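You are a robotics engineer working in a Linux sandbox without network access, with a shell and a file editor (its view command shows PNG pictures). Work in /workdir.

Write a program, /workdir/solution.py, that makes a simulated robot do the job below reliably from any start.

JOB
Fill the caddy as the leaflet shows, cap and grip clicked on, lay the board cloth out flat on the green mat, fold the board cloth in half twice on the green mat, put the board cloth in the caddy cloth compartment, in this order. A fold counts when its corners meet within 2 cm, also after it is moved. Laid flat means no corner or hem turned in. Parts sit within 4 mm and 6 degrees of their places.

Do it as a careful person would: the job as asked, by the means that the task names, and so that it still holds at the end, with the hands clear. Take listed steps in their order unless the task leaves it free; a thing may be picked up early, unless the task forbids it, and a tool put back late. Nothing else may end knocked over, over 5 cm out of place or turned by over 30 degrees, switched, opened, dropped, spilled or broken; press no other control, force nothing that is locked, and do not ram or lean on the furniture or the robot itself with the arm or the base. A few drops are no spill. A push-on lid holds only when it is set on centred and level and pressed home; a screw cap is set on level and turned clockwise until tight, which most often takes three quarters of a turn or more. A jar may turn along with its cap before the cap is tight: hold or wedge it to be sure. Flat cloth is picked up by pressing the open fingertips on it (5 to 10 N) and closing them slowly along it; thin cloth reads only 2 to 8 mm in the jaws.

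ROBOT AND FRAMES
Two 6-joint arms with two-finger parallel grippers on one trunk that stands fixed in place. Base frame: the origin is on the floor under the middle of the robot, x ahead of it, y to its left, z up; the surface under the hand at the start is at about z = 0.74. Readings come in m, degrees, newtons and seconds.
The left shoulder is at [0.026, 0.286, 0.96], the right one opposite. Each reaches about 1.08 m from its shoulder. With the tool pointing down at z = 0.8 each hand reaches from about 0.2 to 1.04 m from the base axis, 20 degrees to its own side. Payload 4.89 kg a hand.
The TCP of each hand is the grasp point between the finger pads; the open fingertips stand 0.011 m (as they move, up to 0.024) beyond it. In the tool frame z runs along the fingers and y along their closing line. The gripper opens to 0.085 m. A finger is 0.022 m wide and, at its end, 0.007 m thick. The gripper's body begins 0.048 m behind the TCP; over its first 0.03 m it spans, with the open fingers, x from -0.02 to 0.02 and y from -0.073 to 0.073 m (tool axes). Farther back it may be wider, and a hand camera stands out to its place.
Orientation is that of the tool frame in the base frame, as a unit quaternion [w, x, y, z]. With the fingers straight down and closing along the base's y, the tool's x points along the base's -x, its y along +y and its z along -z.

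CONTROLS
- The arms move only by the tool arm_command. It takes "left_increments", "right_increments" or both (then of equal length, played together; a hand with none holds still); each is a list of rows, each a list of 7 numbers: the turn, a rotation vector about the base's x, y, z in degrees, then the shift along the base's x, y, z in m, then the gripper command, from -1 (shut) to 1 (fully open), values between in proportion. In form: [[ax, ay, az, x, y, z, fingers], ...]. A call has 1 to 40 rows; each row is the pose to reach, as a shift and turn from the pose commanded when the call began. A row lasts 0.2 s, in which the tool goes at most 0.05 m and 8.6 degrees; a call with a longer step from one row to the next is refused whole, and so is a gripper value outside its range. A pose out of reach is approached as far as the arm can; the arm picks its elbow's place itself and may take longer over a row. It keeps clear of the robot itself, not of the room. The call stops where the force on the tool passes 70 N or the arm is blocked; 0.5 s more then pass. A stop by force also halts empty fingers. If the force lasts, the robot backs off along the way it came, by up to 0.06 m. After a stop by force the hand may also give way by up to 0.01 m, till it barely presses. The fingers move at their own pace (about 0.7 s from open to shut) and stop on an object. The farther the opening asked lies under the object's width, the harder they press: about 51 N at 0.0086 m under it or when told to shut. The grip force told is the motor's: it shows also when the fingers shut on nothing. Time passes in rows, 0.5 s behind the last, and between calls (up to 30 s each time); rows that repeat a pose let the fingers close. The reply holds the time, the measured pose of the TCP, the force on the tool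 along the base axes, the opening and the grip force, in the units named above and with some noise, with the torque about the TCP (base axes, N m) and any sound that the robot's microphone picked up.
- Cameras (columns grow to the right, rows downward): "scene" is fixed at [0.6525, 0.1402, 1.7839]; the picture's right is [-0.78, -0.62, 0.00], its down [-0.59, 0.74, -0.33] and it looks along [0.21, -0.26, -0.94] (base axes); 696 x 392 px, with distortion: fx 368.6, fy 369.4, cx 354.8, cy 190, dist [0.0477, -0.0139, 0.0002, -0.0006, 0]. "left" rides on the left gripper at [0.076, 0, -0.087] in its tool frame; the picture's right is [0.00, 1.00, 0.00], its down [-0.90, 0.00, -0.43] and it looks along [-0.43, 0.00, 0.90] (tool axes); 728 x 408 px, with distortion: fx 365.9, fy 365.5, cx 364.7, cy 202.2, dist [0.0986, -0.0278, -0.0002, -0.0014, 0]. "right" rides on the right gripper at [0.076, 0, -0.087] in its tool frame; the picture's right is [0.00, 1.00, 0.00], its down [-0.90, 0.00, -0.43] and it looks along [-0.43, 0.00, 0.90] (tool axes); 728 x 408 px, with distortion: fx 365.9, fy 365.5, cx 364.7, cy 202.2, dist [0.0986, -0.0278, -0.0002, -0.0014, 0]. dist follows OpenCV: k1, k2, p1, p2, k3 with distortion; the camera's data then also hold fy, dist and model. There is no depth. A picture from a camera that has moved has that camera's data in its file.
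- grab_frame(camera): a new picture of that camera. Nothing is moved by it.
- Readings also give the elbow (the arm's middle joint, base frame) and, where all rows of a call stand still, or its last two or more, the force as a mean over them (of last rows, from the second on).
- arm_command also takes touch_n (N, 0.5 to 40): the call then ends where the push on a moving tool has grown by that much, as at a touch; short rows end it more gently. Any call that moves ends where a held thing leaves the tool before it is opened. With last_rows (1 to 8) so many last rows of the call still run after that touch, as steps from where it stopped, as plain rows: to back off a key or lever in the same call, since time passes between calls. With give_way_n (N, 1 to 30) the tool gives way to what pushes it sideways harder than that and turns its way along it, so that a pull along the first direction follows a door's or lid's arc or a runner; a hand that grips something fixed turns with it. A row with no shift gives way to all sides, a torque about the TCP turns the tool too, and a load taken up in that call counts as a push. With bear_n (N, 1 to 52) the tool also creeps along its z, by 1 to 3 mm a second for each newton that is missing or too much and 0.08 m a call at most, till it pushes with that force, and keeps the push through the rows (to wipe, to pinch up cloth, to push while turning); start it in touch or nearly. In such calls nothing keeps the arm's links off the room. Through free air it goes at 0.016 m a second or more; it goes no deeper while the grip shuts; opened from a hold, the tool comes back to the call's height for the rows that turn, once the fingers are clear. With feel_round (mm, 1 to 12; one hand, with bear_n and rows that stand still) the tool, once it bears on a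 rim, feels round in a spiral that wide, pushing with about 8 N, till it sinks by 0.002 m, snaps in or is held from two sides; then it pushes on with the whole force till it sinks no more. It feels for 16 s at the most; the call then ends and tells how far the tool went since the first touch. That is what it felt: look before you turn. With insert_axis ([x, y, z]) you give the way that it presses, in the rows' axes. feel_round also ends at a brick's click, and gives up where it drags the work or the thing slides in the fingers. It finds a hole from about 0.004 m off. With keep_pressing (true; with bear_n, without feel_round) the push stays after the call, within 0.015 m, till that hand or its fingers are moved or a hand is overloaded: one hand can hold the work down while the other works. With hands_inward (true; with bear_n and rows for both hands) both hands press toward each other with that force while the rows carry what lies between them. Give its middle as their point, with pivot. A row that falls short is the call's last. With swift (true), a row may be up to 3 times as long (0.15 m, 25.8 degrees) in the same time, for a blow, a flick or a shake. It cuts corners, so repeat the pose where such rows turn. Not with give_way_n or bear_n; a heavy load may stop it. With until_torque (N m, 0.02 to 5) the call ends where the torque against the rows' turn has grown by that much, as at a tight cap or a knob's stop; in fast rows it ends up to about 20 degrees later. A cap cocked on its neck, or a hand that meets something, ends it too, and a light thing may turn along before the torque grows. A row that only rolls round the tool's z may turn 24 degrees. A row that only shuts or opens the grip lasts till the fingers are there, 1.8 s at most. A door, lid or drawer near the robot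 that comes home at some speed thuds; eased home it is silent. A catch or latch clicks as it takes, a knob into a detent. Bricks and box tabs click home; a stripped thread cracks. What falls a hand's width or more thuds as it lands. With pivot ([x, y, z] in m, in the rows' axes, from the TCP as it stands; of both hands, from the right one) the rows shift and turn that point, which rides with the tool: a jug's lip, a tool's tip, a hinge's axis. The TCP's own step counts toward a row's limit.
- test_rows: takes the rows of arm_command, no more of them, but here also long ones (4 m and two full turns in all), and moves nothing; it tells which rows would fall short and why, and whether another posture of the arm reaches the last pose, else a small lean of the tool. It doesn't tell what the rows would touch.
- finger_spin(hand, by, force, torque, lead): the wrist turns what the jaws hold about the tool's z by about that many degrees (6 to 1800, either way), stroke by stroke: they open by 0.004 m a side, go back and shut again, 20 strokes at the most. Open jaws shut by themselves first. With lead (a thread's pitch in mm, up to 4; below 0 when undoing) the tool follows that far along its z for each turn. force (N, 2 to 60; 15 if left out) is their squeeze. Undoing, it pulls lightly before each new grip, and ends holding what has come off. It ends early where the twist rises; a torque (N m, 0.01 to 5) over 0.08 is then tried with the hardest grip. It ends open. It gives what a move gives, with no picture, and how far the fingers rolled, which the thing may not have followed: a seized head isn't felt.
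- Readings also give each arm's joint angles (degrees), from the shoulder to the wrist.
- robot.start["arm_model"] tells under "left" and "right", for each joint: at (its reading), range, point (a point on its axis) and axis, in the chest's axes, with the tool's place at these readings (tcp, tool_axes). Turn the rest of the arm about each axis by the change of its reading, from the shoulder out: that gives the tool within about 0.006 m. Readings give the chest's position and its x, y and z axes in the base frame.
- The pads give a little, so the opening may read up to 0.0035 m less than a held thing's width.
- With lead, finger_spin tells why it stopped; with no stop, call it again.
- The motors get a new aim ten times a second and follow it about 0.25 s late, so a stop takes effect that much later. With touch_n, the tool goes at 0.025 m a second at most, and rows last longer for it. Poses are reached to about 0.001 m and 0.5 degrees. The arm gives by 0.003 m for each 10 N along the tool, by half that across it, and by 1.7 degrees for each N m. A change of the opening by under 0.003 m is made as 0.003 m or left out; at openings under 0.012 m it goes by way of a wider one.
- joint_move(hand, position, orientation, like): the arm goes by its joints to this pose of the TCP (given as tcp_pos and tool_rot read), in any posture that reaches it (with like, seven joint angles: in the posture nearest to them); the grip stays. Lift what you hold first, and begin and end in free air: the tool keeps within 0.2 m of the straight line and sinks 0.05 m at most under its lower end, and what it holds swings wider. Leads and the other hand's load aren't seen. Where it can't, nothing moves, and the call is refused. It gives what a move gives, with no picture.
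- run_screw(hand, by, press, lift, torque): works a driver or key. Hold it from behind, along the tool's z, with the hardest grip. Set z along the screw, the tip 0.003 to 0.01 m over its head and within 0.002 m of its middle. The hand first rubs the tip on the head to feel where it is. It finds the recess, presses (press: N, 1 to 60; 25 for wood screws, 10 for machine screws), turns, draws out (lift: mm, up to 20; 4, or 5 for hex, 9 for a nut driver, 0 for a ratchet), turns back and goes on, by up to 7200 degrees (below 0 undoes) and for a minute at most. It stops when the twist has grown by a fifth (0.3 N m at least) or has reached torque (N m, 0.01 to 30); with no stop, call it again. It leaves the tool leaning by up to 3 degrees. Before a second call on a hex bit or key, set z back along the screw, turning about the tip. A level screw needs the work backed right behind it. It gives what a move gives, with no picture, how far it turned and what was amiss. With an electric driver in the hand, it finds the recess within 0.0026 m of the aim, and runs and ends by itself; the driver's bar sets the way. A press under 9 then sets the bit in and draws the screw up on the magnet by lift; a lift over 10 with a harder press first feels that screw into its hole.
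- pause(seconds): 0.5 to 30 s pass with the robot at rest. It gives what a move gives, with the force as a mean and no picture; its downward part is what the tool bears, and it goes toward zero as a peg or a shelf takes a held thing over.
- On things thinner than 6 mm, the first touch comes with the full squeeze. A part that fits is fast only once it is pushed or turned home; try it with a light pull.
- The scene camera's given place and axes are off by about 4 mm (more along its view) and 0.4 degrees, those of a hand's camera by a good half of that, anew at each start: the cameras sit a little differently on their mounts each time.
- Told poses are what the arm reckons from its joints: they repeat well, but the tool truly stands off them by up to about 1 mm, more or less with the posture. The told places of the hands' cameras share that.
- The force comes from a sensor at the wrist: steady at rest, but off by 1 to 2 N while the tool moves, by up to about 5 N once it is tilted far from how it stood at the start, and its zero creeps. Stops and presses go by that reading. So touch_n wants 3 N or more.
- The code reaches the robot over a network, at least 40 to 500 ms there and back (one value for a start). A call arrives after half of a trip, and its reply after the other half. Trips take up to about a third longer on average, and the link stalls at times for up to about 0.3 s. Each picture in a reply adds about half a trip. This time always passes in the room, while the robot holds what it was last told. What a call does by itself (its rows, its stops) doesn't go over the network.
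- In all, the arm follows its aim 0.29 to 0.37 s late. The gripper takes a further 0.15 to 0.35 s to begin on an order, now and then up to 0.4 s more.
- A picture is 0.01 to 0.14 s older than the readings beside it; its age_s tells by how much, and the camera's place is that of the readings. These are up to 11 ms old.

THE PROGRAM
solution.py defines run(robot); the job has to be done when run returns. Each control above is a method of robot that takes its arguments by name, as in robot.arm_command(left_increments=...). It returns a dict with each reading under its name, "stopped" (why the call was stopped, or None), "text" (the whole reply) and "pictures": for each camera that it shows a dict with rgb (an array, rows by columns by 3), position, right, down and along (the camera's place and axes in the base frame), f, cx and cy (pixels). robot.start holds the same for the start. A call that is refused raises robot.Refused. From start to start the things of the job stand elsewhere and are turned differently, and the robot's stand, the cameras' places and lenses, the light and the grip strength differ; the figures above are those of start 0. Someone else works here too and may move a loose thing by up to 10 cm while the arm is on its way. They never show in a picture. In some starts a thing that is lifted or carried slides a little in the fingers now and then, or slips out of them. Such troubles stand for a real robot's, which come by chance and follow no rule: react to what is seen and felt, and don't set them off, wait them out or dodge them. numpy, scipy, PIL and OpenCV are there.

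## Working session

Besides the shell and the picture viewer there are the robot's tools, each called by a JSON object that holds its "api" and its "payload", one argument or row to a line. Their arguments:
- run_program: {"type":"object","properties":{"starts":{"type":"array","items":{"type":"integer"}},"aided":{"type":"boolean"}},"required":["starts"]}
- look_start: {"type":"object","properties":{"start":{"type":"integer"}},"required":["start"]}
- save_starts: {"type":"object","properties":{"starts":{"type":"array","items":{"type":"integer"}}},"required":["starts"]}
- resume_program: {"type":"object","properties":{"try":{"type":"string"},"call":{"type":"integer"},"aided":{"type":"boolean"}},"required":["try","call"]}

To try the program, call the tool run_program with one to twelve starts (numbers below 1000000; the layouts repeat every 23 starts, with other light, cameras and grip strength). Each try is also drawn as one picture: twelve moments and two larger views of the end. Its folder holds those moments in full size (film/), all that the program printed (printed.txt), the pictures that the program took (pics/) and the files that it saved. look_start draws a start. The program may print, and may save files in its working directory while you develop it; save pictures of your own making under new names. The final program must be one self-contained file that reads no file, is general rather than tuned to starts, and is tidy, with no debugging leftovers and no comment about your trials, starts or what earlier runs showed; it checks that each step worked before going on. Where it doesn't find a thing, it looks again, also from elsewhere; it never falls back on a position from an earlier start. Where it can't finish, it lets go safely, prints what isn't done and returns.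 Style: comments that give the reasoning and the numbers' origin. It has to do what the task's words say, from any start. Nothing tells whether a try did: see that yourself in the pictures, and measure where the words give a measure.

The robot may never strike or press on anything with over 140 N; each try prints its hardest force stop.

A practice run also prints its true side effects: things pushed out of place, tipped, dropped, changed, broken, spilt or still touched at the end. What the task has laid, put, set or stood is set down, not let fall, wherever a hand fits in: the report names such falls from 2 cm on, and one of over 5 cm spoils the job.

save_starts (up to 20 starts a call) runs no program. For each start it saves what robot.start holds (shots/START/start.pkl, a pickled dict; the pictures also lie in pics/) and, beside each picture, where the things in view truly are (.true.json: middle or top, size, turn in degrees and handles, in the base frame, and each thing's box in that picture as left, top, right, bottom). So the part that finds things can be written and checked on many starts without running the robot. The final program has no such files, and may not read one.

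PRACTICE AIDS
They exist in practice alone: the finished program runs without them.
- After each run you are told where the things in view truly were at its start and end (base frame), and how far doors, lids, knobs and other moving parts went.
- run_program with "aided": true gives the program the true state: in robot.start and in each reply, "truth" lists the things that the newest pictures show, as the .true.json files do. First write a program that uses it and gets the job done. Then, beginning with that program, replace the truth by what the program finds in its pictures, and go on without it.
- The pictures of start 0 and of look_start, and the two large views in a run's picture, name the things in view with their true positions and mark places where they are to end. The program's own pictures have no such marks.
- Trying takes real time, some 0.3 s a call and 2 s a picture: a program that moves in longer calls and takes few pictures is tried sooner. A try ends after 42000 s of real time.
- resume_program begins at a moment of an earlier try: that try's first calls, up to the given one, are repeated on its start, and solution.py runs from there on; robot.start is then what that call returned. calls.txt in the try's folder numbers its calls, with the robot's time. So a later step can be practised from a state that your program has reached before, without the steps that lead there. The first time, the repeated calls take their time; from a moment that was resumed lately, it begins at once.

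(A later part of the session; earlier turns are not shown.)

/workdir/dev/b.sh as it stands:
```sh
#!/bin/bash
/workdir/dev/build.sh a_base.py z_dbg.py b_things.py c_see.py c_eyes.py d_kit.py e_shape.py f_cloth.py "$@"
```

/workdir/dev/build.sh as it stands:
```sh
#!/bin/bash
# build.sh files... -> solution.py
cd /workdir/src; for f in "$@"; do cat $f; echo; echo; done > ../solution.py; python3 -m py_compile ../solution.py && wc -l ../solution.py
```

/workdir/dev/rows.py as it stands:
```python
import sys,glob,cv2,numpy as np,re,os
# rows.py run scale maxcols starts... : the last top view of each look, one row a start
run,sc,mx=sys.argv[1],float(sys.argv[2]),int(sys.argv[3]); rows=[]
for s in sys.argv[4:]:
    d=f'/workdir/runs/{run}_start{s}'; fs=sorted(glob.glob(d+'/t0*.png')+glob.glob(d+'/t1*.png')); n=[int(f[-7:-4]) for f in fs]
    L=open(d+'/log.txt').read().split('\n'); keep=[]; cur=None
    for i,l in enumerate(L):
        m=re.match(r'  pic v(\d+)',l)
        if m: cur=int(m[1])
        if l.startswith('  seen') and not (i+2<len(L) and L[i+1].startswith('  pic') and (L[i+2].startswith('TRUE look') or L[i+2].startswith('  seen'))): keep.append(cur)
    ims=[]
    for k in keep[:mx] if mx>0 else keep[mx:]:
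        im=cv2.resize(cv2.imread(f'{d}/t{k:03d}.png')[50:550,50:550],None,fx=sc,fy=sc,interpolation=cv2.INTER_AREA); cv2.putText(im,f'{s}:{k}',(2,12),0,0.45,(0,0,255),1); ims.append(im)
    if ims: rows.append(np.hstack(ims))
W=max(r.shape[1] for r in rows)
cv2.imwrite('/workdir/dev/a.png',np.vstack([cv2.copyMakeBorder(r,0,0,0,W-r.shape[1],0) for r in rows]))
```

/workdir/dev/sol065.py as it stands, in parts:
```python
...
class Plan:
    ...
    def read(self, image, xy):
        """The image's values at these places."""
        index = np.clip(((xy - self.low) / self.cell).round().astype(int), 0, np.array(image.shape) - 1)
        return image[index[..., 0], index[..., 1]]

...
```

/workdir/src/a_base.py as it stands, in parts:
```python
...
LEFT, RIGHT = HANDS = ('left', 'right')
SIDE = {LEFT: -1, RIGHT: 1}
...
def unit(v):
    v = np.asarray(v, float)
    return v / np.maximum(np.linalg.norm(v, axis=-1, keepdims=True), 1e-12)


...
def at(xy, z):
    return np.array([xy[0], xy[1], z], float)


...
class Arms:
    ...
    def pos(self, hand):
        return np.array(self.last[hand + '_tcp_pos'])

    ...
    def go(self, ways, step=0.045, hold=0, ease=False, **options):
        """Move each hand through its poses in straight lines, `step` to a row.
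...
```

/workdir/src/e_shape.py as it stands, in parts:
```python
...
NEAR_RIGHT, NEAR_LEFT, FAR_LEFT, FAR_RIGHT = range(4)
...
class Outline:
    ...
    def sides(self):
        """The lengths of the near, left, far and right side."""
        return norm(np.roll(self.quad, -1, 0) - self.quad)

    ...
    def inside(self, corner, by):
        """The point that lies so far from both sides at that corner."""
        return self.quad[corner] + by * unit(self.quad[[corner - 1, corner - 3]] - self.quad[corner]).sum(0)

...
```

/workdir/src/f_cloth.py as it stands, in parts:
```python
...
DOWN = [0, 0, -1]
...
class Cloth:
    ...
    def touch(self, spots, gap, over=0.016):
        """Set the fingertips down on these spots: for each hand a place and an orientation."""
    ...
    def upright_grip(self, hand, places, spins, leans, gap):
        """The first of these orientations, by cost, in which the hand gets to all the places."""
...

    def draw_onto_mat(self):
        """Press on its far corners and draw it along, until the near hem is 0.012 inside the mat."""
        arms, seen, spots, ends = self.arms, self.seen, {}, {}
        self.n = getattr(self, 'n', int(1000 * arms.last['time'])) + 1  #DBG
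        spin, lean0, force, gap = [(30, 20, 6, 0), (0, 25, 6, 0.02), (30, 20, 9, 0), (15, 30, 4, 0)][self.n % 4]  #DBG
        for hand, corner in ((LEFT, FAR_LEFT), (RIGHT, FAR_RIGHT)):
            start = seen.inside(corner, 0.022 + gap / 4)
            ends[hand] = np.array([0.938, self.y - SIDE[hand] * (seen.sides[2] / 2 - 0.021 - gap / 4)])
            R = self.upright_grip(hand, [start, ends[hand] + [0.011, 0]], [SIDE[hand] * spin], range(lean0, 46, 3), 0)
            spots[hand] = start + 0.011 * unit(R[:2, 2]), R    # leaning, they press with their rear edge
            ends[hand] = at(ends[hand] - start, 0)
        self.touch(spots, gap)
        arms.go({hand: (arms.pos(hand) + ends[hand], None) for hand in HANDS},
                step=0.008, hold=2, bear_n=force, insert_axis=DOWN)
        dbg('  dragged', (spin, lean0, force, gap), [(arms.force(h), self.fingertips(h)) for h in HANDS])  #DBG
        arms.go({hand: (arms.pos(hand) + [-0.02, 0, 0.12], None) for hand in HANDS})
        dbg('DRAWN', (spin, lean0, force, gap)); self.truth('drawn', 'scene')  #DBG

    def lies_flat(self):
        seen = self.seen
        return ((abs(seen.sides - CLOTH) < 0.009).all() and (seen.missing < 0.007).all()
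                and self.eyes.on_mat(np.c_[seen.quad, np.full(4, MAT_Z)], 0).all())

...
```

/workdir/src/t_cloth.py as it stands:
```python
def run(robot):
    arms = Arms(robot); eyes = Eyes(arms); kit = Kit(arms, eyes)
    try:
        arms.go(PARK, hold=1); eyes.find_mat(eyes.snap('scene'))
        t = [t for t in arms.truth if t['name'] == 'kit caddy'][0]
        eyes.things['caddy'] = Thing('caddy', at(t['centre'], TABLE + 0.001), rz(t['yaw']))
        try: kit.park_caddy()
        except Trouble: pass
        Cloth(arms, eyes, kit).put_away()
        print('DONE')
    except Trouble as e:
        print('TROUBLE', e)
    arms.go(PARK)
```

{"api": "run_program", "payload": {
  "starts": [0,1,2,3,4,7,9,10],
  "aided": true
}}

```text
start 0: the program ran to its end; ended at 563 s after 199 calls; force stops 0; side effects: none; picture: runs/072_start0/film.png
truly, at the start (base frame, m): kit caddy middle [0.789, -0.145, 0.76], turned -145.0 degrees; kit pen middle [0.945, -0.478, 0.812], turned -90.0 degrees; kit pen middle [0.945, -0.386, 0.812], turned -90.0 degrees; kit pen middle [0.945, -0.524, 0.812], turned -90.0 degrees; kit pen middle [0.945, -0.432, 0.812], turned -90.0 degrees; cleaner bottle middle [0.655, -0.416, 0.798], turned 12.0 degrees; eraser pad middle [1.045, -0.431, 0.751], turned 72.0 degrees; spray cap middle [0.698, -0.48, 0.755], turned 83.0 degrees; eraser grip middle [0.811, -0.456, 0.751], turned -10.0 degrees; board cloth middle [0.79, 0.314, 0.761], its own corners [[0.676, 0.291, 0.743], [0.779, 0.32, 0.741], [0.885, 0.412, 0.741], [0.739, 0.26, 0.794]], 20% lying open; green mat top [0.835, 0.058, 0.742], turned -90.0 degrees; caddy cloth compartment top [0.759, -0.103, 0.746], turned -145.0 degrees
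truly, at the end (base frame, m): kit caddy middle [0.752, -0.3, 0.758], turned -90.0 degrees; kit pen middle [0.945, -0.478, 0.812], turned -90.0 degrees; kit pen middle [0.945, -0.386, 0.812], turned -90.0 degrees; kit pen middle [0.945, -0.524, 0.812], turned -90.0 degrees; kit pen middle [0.945, -0.432, 0.812], turned -90.0 degrees; cleaner bottle middle [0.812, -0.425, 0.76], turned -89.0 degrees; eraser pad middle [1.045, -0.431, 0.751], turned 72.0 degrees; spray cap middle [0.698, -0.48, 0.755], turned 83.0 degrees; eraser grip middle [0.862, -0.507, 0.751], turned 34.0 degrees; board cloth middle [0.806, 0.058, 0.743], its own corners [[0.954, -0.09, 0.743], [0.956, 0.205, 0.744], [0.658, 0.205, 0.743], [0.659, -0.089, 0.746]], 100% lying open; green mat top [0.835, 0.058, 0.742], turned -90.0 degrees; caddy cloth compartment top [0.7, -0.3, 0.744], turned -90.0 degrees
FLAT 398
FLAT 478
FLAT 558
DONE

start 1: the program ran to its end; ended at 386 s after 169 calls; force stops 0; side effects: none; picture: runs/072_start1/film.png
truly, at the start (base frame, m): kit caddy middle [0.814, -0.057, 0.76], turned -106.0 degrees; kit pen middle [0.945, -0.428, 0.812], turned -90.0 degrees; kit pen middle [0.945, -0.336, 0.812], turned -90.0 degrees; kit pen middle [0.945, -0.474, 0.812], turned -90.0 degrees; kit pen middle [0.945, -0.382, 0.812], turned -90.0 degrees; cleaner bottle middle [0.83, -0.413, 0.798], turned 84.0 degrees; eraser pad middle [0.701, -0.431, 0.751], turned -91.0 degrees; spray cap middle [0.903, -0.46, 0.755], turned 94.0 degrees; eraser grip middle [1.088, -0.351, 0.751], turned 43.0 degrees; board cloth middle [0.807, 0.395, 0.761], its own corners [[0.713, 0.338, 0.741], [0.814, 0.37, 0.741], [0.873, 0.502, 0.741], [0.808, 0.344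, 0.751]], 20% lying open; green mat top [0.835, 0.108, 0.742], turned -90.0 degrees; caddy cloth compartment top [0.764, -0.043, 0.746], turned -106.0 degrees
truly, at the end (base frame, m): kit caddy middle [0.756, -0.29, 0.758], turned -90.0 degrees; kit pen middle [0.945, -0.428, 0.812], turned -90.0 degrees; kit pen middle [0.945, -0.336, 0.812], turned -90.0 degrees; kit pen middle [0.945, -0.474, 0.812], turned -90.0 degrees; kit pen middle [0.945, -0.382, 0.812], turned -90.0 degrees; cleaner bottle middle [0.83, -0.415, 0.798], turned 83.0 degrees; eraser pad middle [0.716, -0.47, 0.751], turned -93.0 degrees; spray cap middle [0.903, -0.46, 0.755], turned 94.0 degrees; eraser grip middle [1.088, -0.351, 0.751], turned 43.0 degrees; board cloth middle [0.806, 0.111, 0.743], its own corners [[0.668, 0.26, 0.745], [0.958, 0.256, 0.743], [0.953, -0.039, 0.743], [0.658, -0.032, 0.743]], 100% lying open; green mat top [0.835, 0.108, 0.742], turned -90.0 degrees; caddy cloth compartment top [0.704, -0.291, 0.744], turned -90.0 degrees
FLAT 244
FLAT 313
FLAT 382
DONE

start 2: the program ran to its end; ended at 344 s after 153 calls; force stops 0; side effects: none; picture: runs/072_start2/film.png
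truly, at the start (base frame, m): kit caddy middle [0.76, -0.118, 0.759], turned -177.0 degrees; kit pen middle [0.945, -0.428, 0.812], turned -90.0 degrees; kit pen middle [0.945, -0.336, 0.812], turned -90.0 degrees; kit pen middle [0.945, -0.474, 0.812], turned -90.0 degrees; kit pen middle [0.945, -0.382, 0.812], turned -90.0 degrees; cleaner bottle middle [0.968, -0.253, 0.798], turned -42.0 degrees; eraser pad middle [0.825, -0.399, 0.751], turned -119.0 degrees; spray cap middle [1.024, -0.455, 0.755], turned 141.0 degrees; eraser grip middle [0.737, -0.581, 0.751], turned 166.0 degrees; board cloth middle [0.87, 0.356, 0.76], its own corners [[0.759, 0.319, 0.741], [0.872, 0.333, 0.741], [0.947, 0.454, 0.741], [0.874, 0.292, 0.742]], 23% lying open; green mat top [0.835, 0.108, 0.742], turned -90.0 degrees; caddy cloth compartment top [0.758, -0.066, 0.746], turned -177.0 degrees
truly, at the end (base frame, m): kit caddy middle [0.754, -0.289, 0.758], turned -90.0 degrees; kit pen middle [0.945, -0.428, 0.812], turned -90.0 degrees; kit pen middle [0.945, -0.336, 0.812], turned -90.0 degrees; kit pen middle [0.945, -0.474, 0.812], turned -90.0 degrees; kit pen middle [0.945, -0.382, 0.812], turned -90.0 degrees; cleaner bottle middle [0.968, -0.253, 0.798], turned -42.0 degrees; eraser pad middle [0.825, -0.458, 0.751], turned -131.0 degrees; spray cap middle [1.024, -0.455, 0.755], turned 141.0 degrees; eraser grip middle [0.737, -0.581, 0.751], turned 166.0 degrees; board cloth middle [0.808, 0.107, 0.743], its own corners [[0.661, -0.04, 0.743], [0.659, 0.254, 0.743], [0.957, 0.257, 0.743], [0.955, -0.04, 0.743]], 100% lying open; green mat top [0.835, 0.108, 0.742], turned -90.0 degrees; caddy cloth compartment top [0.702, -0.289, 0.744], turned -90.0 degrees
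FLAT 203
FLAT 272
FLAT 339
DONE

start 3: the program ran to its end; ended at 244 s after 88 calls; force stops 0; side effects: care cloth is still touched; picture: runs/072_start3/film.png
truly, at the start (base frame, m): kit caddy middle [0.765, -0.004, 0.76], turned -161.0 degrees; kit pen middle [0.945, -0.328, 0.812], turned -90.0 degrees; kit pen middle [0.945, -0.236, 0.812], turned -90.0 degrees; kit pen middle [0.945, -0.374, 0.812], turned -90.0 degrees; kit pen middle [0.945, -0.282, 0.812], turned -90.0 degrees; cleaner bottle middle [0.837, -0.258, 0.798], turned -160.0 degrees; eraser pad middle [0.697, -0.271, 0.751], turned -45.0 degrees; spray cap middle [1.033, -0.386, 0.755], turned -31.0 degrees; eraser grip middle [0.875, -0.49, 0.751], turned -152.0 degrees; board cloth middle [0.877, 0.426, 0.759], its own corners [[0.771, 0.399, 0.741], [0.873, 0.407, 0.741], [0.978, 0.521, 0.741], [0.863, 0.364, 0.743]], 26% lying open; green mat top [0.835, 0.208, 0.742], turned -90.0 degrees; caddy cloth compartment top [0.748, 0.046, 0.746], turned -161.0 degrees
truly, at the end (base frame, m): kit caddy middle [0.753, -0.186, 0.758], turned -90.0 degrees; kit pen middle [0.945, -0.328, 0.812], turned -90.0 degrees; kit pen middle [0.945, -0.236, 0.812], turned -90.0 degrees; kit pen middle [0.945, -0.374, 0.812], turned -90.0 degrees; kit pen middle [0.945, -0.282, 0.812], turned -90.0 degrees; cleaner bottle middle [0.883, -0.311, 0.798], turned 172.0 degrees; eraser pad middle [0.68, -0.355, 0.751], turned -23.0 degrees; spray cap middle [1.033, -0.386, 0.755], turned -31.0 degrees; eraser grip middle [0.875, -0.49, 0.751], turned -152.0 degrees; board cloth middle [0.574, 0.53, 0.831], its own corners [[0.527, 0.553, 0.754], [0.529, 0.54, 0.988],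 [0.459, 0.63, 0.774], [0.711, 0.485, 0.742]], 22% lying open; green mat top [0.835, 0.208, 0.742], turned -90.0 degrees; caddy cloth compartment top [0.701, -0.186, 0.744], turned -90.0 degrees
FLAT 219
LOST [0.0025, 0.0] stopped in row 4 (right hand): the held thing left the tool; the commanded pose is now the measured one
TROUBLE Spoilt()

start 4: the program ran to its end; ended at 862 s after 353 calls; force stops 1, the hardest at 70 N; side effects: none; picture: runs/072_start4/film.png
truly, at the start (base frame, m): kit caddy middle [0.798, -0.118, 0.759], turned -111.0 degrees; kit pen middle [0.945, -0.428, 0.812], turned -90.0 degrees; kit pen middle [0.945, -0.336, 0.812], turned -90.0 degrees; kit pen middle [0.945, -0.474, 0.812], turned -90.0 degrees; kit pen middle [0.945, -0.382, 0.812], turned -90.0 degrees; cleaner bottle middle [0.866, -0.329, 0.798], turned -16.0 degrees; eraser pad middle [0.85, -0.508, 0.751], turned -65.0 degrees; spray cap middle [1.013, -0.329, 0.755], turned 27.0 degrees; eraser grip middle [0.757, -0.37, 0.751], turned -161.0 degrees; board cloth middle [0.825, 0.334, 0.761], its own corners [[0.769, 0.238, 0.744], [0.814, 0.323, 0.741], [0.835, 0.477, 0.741], [0.817, 0.282, 0.787]], 20% lying open; green mat top [0.835, 0.108, 0.742], turned -90.0 degrees; caddy cloth compartment top [0.75, -0.1, 0.746], turned -111.0 degrees
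truly, at the end (base frame, m): kit caddy middle [0.735, -0.298, 0.758], turned -98.0 degrees; kit pen middle [0.945, -0.428, 0.812], turned -90.0 degrees; kit pen middle [0.945, -0.336, 0.812], turned -90.0 degrees; kit pen middle [0.945, -0.474, 0.812], turned -90.0 degrees; kit pen middle [0.945, -0.382, 0.812], turned -90.0 degrees; cleaner bottle middle [0.907, -0.371, 0.798], turned 70.0 degrees; eraser pad middle [0.85, -0.508, 0.751], turned -65.0 degrees; spray cap middle [1.013, -0.329, 0.755], turned 27.0 degrees; eraser grip middle [0.743, -0.43, 0.751], turned 173.0 degrees; board cloth middle [0.806, 0.111, 0.744], its own corners [[0.663, 0.257, 0.743], [0.958, 0.256, 0.743], [0.953, -0.038, 0.745], [0.658, -0.032, 0.743]], 99% lying open; green mat top [0.835, 0.108, 0.742], turned -90.0 degrees; caddy cloth compartment top [0.684, -0.291, 0.744], turned -98.0 degrees
FLAT 573
FLAT 858
DONE

start 7: the program ran to its end; ended at 527 s after 198 calls; force stops 0; side effects: care pad on the floor; picture: runs/072_start7/film.png
truly, at the start (base frame, m): kit caddy middle [0.852, -0.168, 0.758], turned 89.0 degrees; kit pen middle [0.945, -0.428, 0.812], turned -90.0 degrees; kit pen middle [0.945, -0.336, 0.812], turned -90.0 degrees; kit pen middle [0.945, -0.474, 0.812], turned -90.0 degrees; kit pen middle [0.945, -0.382, 0.812], turned -90.0 degrees; cleaner bottle middle [0.76, -0.556, 0.798], turned 147.0 degrees; eraser pad middle [0.667, -0.383, 0.751], turned -44.0 degrees; spray cap middle [0.872, -0.501, 0.755], turned 79.0 degrees; eraser grip middle [0.817, -0.414, 0.751], turned -89.0 degrees; board cloth middle [0.788, 0.344, 0.759], its own corners [[0.676, 0.307, 0.741], [0.779, 0.323, 0.741], [0.885, 0.449, 0.741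], [0.791, 0.267, 0.744]], 26% lying open; green mat top [0.835, 0.108, 0.742], turned -90.0 degrees; caddy cloth compartment top [0.904, -0.169, 0.744], turned 89.0 degrees
truly, at the end (base frame, m): kit caddy middle [0.759, -0.289, 0.758], turned -90.0 degrees; kit pen middle [0.945, -0.428, 0.812], turned -90.0 degrees; kit pen middle [0.945, -0.336, 0.812], turned -90.0 degrees; kit pen middle [0.945, -0.474, 0.812], turned -90.0 degrees; kit pen middle [0.945, -0.382, 0.812], turned -90.0 degrees; cleaner bottle middle [0.76, -0.556, 0.798], turned 147.0 degrees; spray cap middle [0.872, -0.501, 0.755], turned 79.0 degrees; eraser grip middle [0.762, -0.49, 0.751], turned -28.0 degrees; board cloth middle [0.807, 0.109, 0.743], its own corners [[0.953, -0.041, 0.745], [0.957, 0.254, 0.743], [0.66, 0.257, 0.743], [0.659, -0.037, 0.745]], 99% lying open; green mat top [0.835, 0.108, 0.742], turned -90.0 degrees; caddy cloth compartment top [0.707, -0.289, 0.744], turned -90.0 degrees
FLAT 282
FLAT 443
FLAT 522
DONE

start 9: the program ran to its end; ended at 608 s after 210 calls; force stops 0; side effects: none; picture: runs/072_start9/film.png
truly, at the start (base frame, m): kit caddy middle [0.881, -0.304, 0.758], turned -89.0 degrees; kit pen middle [0.945, -0.528, 0.812], turned -90.0 degrees; kit pen middle [0.945, -0.436, 0.812], turned -90.0 degrees; kit pen middle [0.945, -0.574, 0.812], turned -90.0 degrees; kit pen middle [0.945, -0.482, 0.812], turned -90.0 degrees; cleaner bottle middle [0.956, -0.623, 0.798], turned 35.0 degrees; eraser pad middle [0.653, -0.49, 0.751], turned -156.0 degrees; spray cap middle [1.027, -0.49, 0.755], turned 69.0 degrees; eraser grip middle [0.789, -0.506, 0.751], turned -138.0 degrees; board cloth middle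 [0.882, 0.263, 0.758], its own corners [[0.772, 0.229, 0.742], [0.879, 0.228, 0.741], [0.927, 0.386, 0.745], [0.921, 0.161, 0.743]], 30% lying open; green mat top [0.835, 0.008, 0.742], turned -90.0 degrees; caddy cloth compartment top [0.829, -0.305, 0.744], turned -89.0 degrees
truly, at the end (base frame, m): kit caddy middle [0.755, -0.301, 0.758], turned -90.0 degrees; kit pen middle [0.945, -0.528, 0.812], turned -90.0 degrees; kit pen middle [0.945, -0.436, 0.812], turned -90.0 degrees; kit pen middle [0.945, -0.574, 0.812], turned -90.0 degrees; kit pen middle [0.945, -0.482, 0.812], turned -90.0 degrees; cleaner bottle middle [0.956, -0.623, 0.798], turned 35.0 degrees; eraser pad middle [0.653, -0.49, 0.751], turned -156.0 degrees; spray cap middle [1.027, -0.49, 0.755], turned 69.0 degrees; eraser grip middle [0.789, -0.506, 0.751], turned -138.0 degrees; board cloth middle [0.806, 0.009, 0.743], its own corners [[0.953, -0.141, 0.749], [0.956, 0.155, 0.743], [0.66, 0.158, 0.743], [0.658, -0.137, 0.748]], 100% lying open; green mat top [0.835, 0.008, 0.742], turned -90.0 degrees; caddy cloth compartment top [0.703, -0.301, 0.744], turned -90.0 degrees
LOST [0.002, 0.0] stopped in row 5 (right hand): the held thing left the tool; the commanded pose is now the measured one
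FLAT 443
FLAT 526
FLAT 603
DONE

start 10: the program ran to its end; ended at 491 s after 196 calls; force stops 1, the hardest at 70 N; side effects: none; picture: runs/072_start10/film.png
truly, at the start (base frame, m): kit caddy middle [0.822, -0.1, 0.76], turned -106.0 degrees; kit pen middle [0.945, -0.428, 0.812], turned -90.0 degrees; kit pen middle [0.945, -0.336, 0.812], turned -90.0 degrees; kit pen middle [0.945, -0.474, 0.812], turned -90.0 degrees; kit pen middle [0.945, -0.382, 0.812], turned -90.0 degrees; cleaner bottle middle [1.066, -0.397, 0.798], turned -2.0 degrees; eraser pad middle [0.779, -0.343, 0.751], turned 131.0 degrees; spray cap middle [0.922, -0.547, 0.755], turned 94.0 degrees; eraser grip middle [0.724, -0.5, 0.751], turned -1.0 degrees; board cloth middle [0.864, 0.332, 0.757], its own corners [[0.749, 0.325, 0.741], [0.843, 0.33, 0.741], [0.994, 0.404, 0.741], [0.862, 0.266, 0.743]], 27% lying open; green mat top [0.835, 0.108, 0.742], turned -90.0 degrees; caddy cloth compartment top [0.772, -0.085, 0.746], turned -106.0 degrees
truly, at the end (base frame, m): kit caddy middle [0.756, -0.287, 0.758], turned -90.0 degrees; kit pen middle [0.945, -0.428, 0.812], turned -90.0 degrees; kit pen middle [0.945, -0.336, 0.812], turned -90.0 degrees; kit pen middle [0.945, -0.474, 0.812], turned -90.0 degrees; kit pen middle [0.945, -0.382, 0.812], turned -90.0 degrees; cleaner bottle middle [1.066, -0.397, 0.798], turned -2.0 degrees; eraser pad middle [0.784, -0.417, 0.751], turned 180.0 degrees; spray cap middle [0.922, -0.547, 0.755], turned 94.0 degrees; eraser grip middle [0.724, -0.5, 0.751], turned -1.0 degrees; board cloth middle [0.808, 0.11, 0.743], its own corners [[0.954, -0.04, 0.744], [0.959, 0.256, 0.743], [0.66, 0.262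, 0.743], [0.66, -0.031, 0.749]], 100% lying open; green mat top [0.835, 0.108, 0.742], turned -90.0 degrees; caddy cloth compartment top [0.704, -0.287, 0.744], turned -90.0 degrees
FLAT 258
FLAT 333
FLAT 486
DONE
```

```bash
cd /workdir; for s in 0 1 2 3 4 7 9 10; do echo "== $s"; grep -A2 "^DRAWN" runs/072_start$s/log.txt | grep -v "  pic\|^--" | sed 's/pairs.*//' | paste - - | cut -c1-200; grep "passed its limit" runs/072_start$s/log.txt | cut -c1-100; done
```

```text
== 0
DRAWN (0, 25, 6, 0.02)	TRUE drawn 393 [[0.958, -0.087, 0.743], [0.956, 0.203, 0.744], [0.659, 0.2, 0.743], [0.665, -0.095, 0.745]] open 0.9900 top 0.7510 
DRAWN (30, 20, 9, 0)	TRUE drawn 473 [[0.954, -0.091, 0.743], [0.962, 0.203, 0.744], [0.664, 0.211, 0.743], [0.659, -0.085, 0.746]] open 1.0000 top 0.7510 
DRAWN (15, 30, 4, 0)	TRUE drawn 552 [[0.954, -0.09, 0.743], [0.956, 0.205, 0.744], [0.658, 0.205, 0.743], [0.659, -0.089, 0.746]] open 1.0000 top 0.7510 
== 1
DRAWN (0, 25, 6, 0.02)	TRUE drawn 237 [[0.661, 0.252, 0.743], [0.958, 0.25, 0.743], [0.961, -0.041, 0.743], [0.667, -0.039, 0.743]] open 0.9900 top 0.7520 
DRAWN (30, 20, 9, 0)	TRUE drawn 307 [[0.662, 0.257, 0.745], [0.955, 0.255, 0.743], [0.954, -0.04, 0.743], [0.659, -0.037, 0.743]] open 1.0000 top 0.7500 
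DRAWN (15, 30, 4, 0)	TRUE drawn 376 [[0.668, 0.26, 0.745], [0.958, 0.256, 0.743], [0.953, -0.039, 0.743], [0.658, -0.032, 0.743]] open 1.0000 top 0.7520 
== 2
DRAWN (0, 25, 6, 0.02)	TRUE drawn 197 [[0.657, -0.032, 0.743], [0.668, 0.262, 0.743], [0.962, 0.257, 0.743], [0.952, -0.039, 0.743]] open 1.0000 top 0.7480 
DRAWN (30, 20, 9, 0)	TRUE drawn 267 [[0.661, -0.039, 0.743], [0.66, 0.255, 0.743], [0.958, 0.257, 0.743], [0.954, -0.039, 0.743]] open 1.0000 top 0.7480 
DRAWN (15, 30, 4, 0)	TRUE drawn 333 [[0.661, -0.04, 0.743], [0.659, 0.254, 0.743], [0.957, 0.257, 0.743], [0.955, -0.04, 0.743]] open 1.0000 top 0.7470 
== 3
DRAWN (0, 25, 6, 0.02)	TRUE drawn 212 [[0.66, 0.057, 0.743], [0.657, 0.352, 0.743], [0.956, 0.359, 0.743], [0.957, 0.061, 0.744]] open 1.0000 top 0.7460 
== 4
DRAWN (0, 25, 6, 0.02)	TRUE drawn 481 [[0.671, 0.265, 0.743], [0.963, 0.254, 0.743], [0.951, -0.038, 0.743], [0.657, -0.024, 0.743]] open 1.0000 top 0.7520 
DRAWN (30, 20, 9, 0)	TRUE drawn 546 [[0.806, 0.256, 0.756], [0.558, 0.251, 0.684], [0.562, -0.043, 0.695], [0.819, -0.031, 0.743]] open 0.8500 top 0.7560 
DRAWN (15, 30, 4, 0)	TRUE drawn 567 [[0.955, 0.251, 0.757], [0.663, 0.256, 0.749], [0.664, -0.039, 0.743], [0.958, -0.037, 0.743]] open 0.9800 top 0.7570 
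DRAWN (30, 20, 6, 0)	TRUE drawn 638 [[0.953, 0.245, 0.751], [0.662, 0.252, 0.747], [0.664, -0.042, 0.743], [0.957, -0.027, 0.743]] open 0.9400 top 0.7560 
DRAWN (0, 25, 6, 0.02)	TRUE drawn 712 [[0.664, 0.253, 0.743], [0.959, 0.251, 0.751], [0.963, -0.035, 0.744], [0.668, -0.038, 0.743]] open 0.9600 top 0.7560 
DRAWN (30, 20, 9, 0)	TRUE drawn 782 [[0.952, 0.249, 0.751], [0.659, 0.253, 0.746], [0.664, -0.043, 0.743], [0.957, -0.026, 0.743]] open 0.9600 top 0.7590 
DRAWN (15, 30, 4, 0)	TRUE drawn 853 [[0.663, 0.257, 0.743], [0.958, 0.256, 0.743], [0.953, -0.038, 0.745], [0.658, -0.032, 0.743]] open 0.9900 top 0.7550 
   ! 544.1000 stopped in row 5 (left hand): the force on the tool passed its limit at 70 N (the read
== 7
DRAWN (0, 25, 6, 0.02)	TRUE drawn 274 [[0.661, -0.041, 0.743], [0.662, 0.257, 0.743], [0.958, 0.251, 0.743], [0.958, -0.039, 0.743]] open 0.9800 top 0.7480 
DRAWN (30, 20, 9, 0)	TRUE drawn 355 [[0.662, -0.04, 0.743], [0.661, 0.256, 0.743], [0.957, 0.246, 0.744], [0.953, -0.025, 0.76]] open 0.9400 top 0.7600 
DRAWN (15, 30, 4, 0)	TRUE drawn 435 [[0.953, -0.041, 0.744], [0.958, 0.254, 0.743], [0.661, 0.259, 0.743], [0.659, -0.034, 0.743]] open 0.9900 top 0.7530 
DRAWN (30, 20, 6, 0)	TRUE drawn 515 [[0.953, -0.041, 0.745], [0.957, 0.254, 0.743], [0.66, 0.257, 0.743], [0.659, -0.037, 0.745]] open 0.9900 top 0.7530 
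== 9
DRAWN (0, 25, 6, 0.02)	TRUE drawn 438 [[0.958, -0.143, 0.747], [0.959, 0.153, 0.743], [0.663, 0.15, 0.743], [0.668, -0.143, 0.751]] open 1.0000 top 0.7520 
DRAWN (30, 20, 9, 0)	TRUE drawn 521 [[0.954, -0.14, 0.748], [0.957, 0.153, 0.743], [0.661, 0.158, 0.743], [0.658, -0.136, 0.749]] open 1.0000 top 0.7500 
DRAWN (15, 30, 4, 0)	TRUE drawn 597 [[0.953, -0.141, 0.749], [0.956, 0.155, 0.743], [0.66, 0.158, 0.743], [0.658, -0.137, 0.748]] open 1.0000 top 0.7500 
== 10
DRAWN (0, 25, 6, 0.02)	TRUE drawn 156 [[0.96, -0.042, 0.748], [0.961, 0.252, 0.743], [0.781, 0.259, 0.748], [0.797, -0.023, 0.744]] open 0.7800 top 0.7620 
DRAWN (30, 20, 9, 0)	TRUE drawn 229 [[0.572, -0.043, 0.7], [0.564, 0.252, 0.696], [0.827, 0.256, 0.743], [0.826, -0.033, 0.743]] open 0.8900 top 0.7510 
DRAWN (15, 30, 4, 0)	TRUE drawn 251 [[0.664, -0.045, 0.743], [0.657, 0.252, 0.744], [0.956, 0.256, 0.743], [0.955, -0.033, 0.743]] open 1.0000 top 0.7520 
DRAWN (30, 20, 6, 0)	TRUE drawn 327 [[0.659, -0.041, 0.743], [0.656, 0.255, 0.745], [0.954, 0.258, 0.743], [0.951, -0.035, 0.743]] open 1.0000 top 0.7510 
DRAWN (0, 25, 6, 0.02)	TRUE drawn 402 [[0.664, -0.041, 0.743], [0.658, 0.253, 0.745], [0.956, 0.258, 0.743], [0.953, -0.036, 0.743]] open 1.0000 top 0.7520 
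DRAWN (30, 20, 9, 0)	TRUE drawn 480 [[0.954, -0.04, 0.744], [0.959, 0.256, 0.743], [0.66, 0.262, 0.743], [0.66, -0.031, 0.749]] open 1.0000 top 0.7500 
   ! 227.8000 stopped in row 6 (left hand): the force on the tool passed its limit at 70 N (the read
```

```bash
cd /workdir; python3 dev/rows.py 072 0.22 14 0 1 2 3 4 7 9 10
```

```text
(no output)
```

View /workdir/dev/a.png

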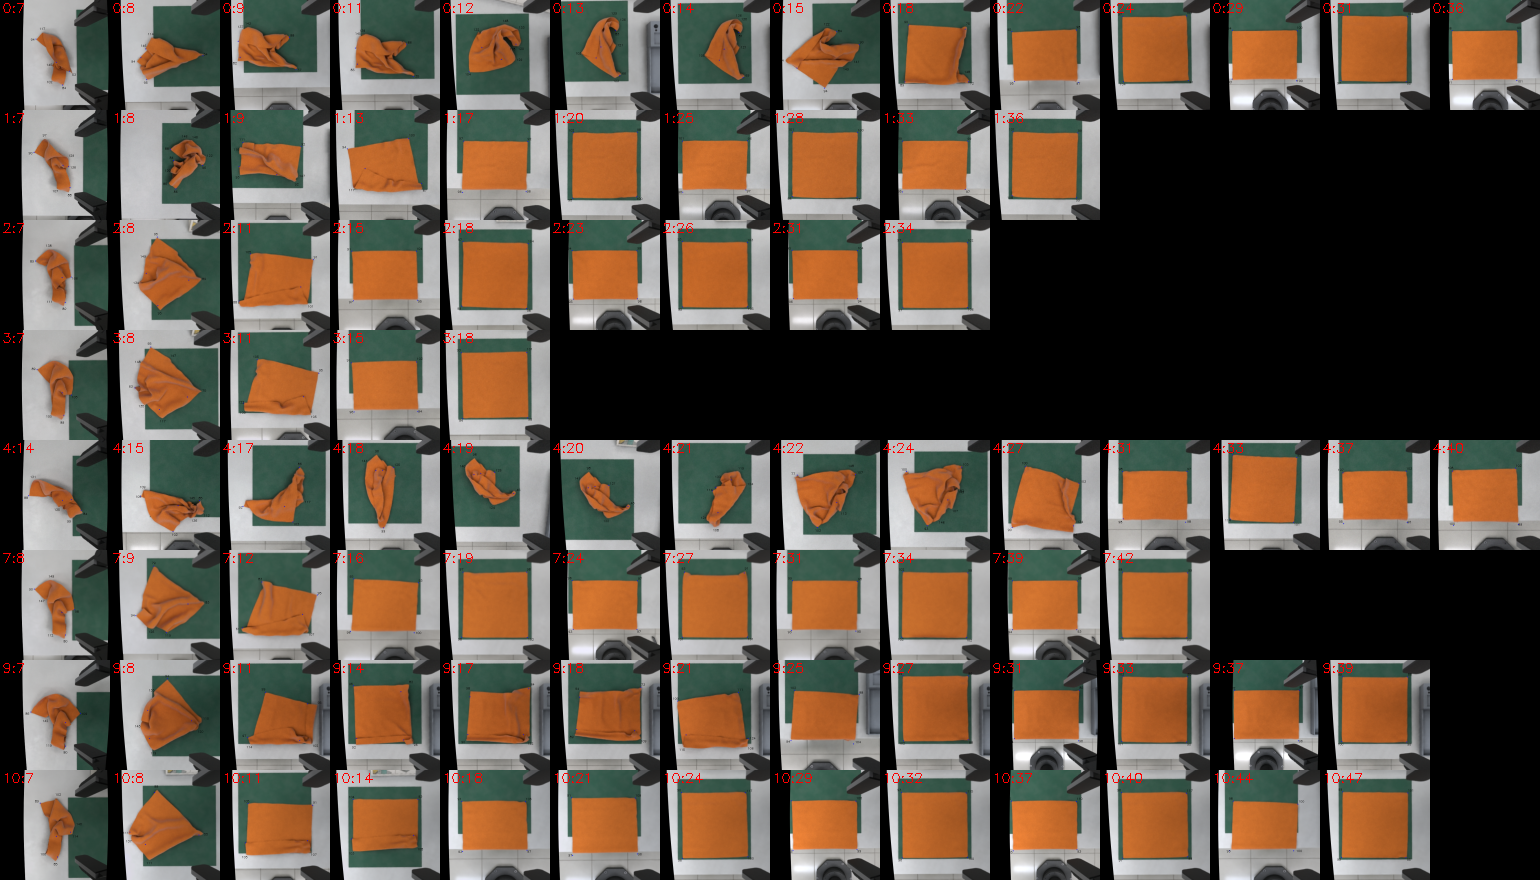

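```bash
cd /workdir; python3 - <<'E'
p='src/f_cloth.py'; s=open(p).read()
a=s.index('    def draw_onto_mat(self):'); b=s.index('    def lies_flat(self):')
s=s[:a]+'''    def draw_onto_mat(self):
        """Press lightly on its far corners, and draw it along until the near hem is on the mat.

        Leaning fingers press with their rear edge, which takes the cloth along; flat tips slide on it.
        """
        arms, seen, spots, shifts = self.arms, self.seen, {}, {}
        for hand, corner in ((LEFT, FAR_LEFT), (RIGHT, FAR_RIGHT)):
            start, end = seen.inside(corner, 0.022), np.array([0.942, self.y - SIDE[hand] * (seen.sides[2] / 2 - 0.021)])
            R = self.upright_grip(hand, [start, end + [0.011, 0]], [SIDE[hand] * 15], range(30, 46, 3), 0)
            spots[hand], shifts[hand] = (start + 0.011 * unit(R[:2, 2]), R), at(end - start, 0)
        self.touch(spots, 0)
        arms.go({hand: (arms.pos(hand) + shifts[hand], None) for hand in HANDS},
                step=0.008, hold=2, bear_n=4, insert_axis=DOWN)
        arms.go({hand: (arms.pos(hand) + [-0.02, 0, 0.12], None) for hand in HANDS})

'''+s[b:]
open(p,'w').write(s)
E
dev/b.sh t_cloth.py
```

```text
1964 ../solution.py
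```

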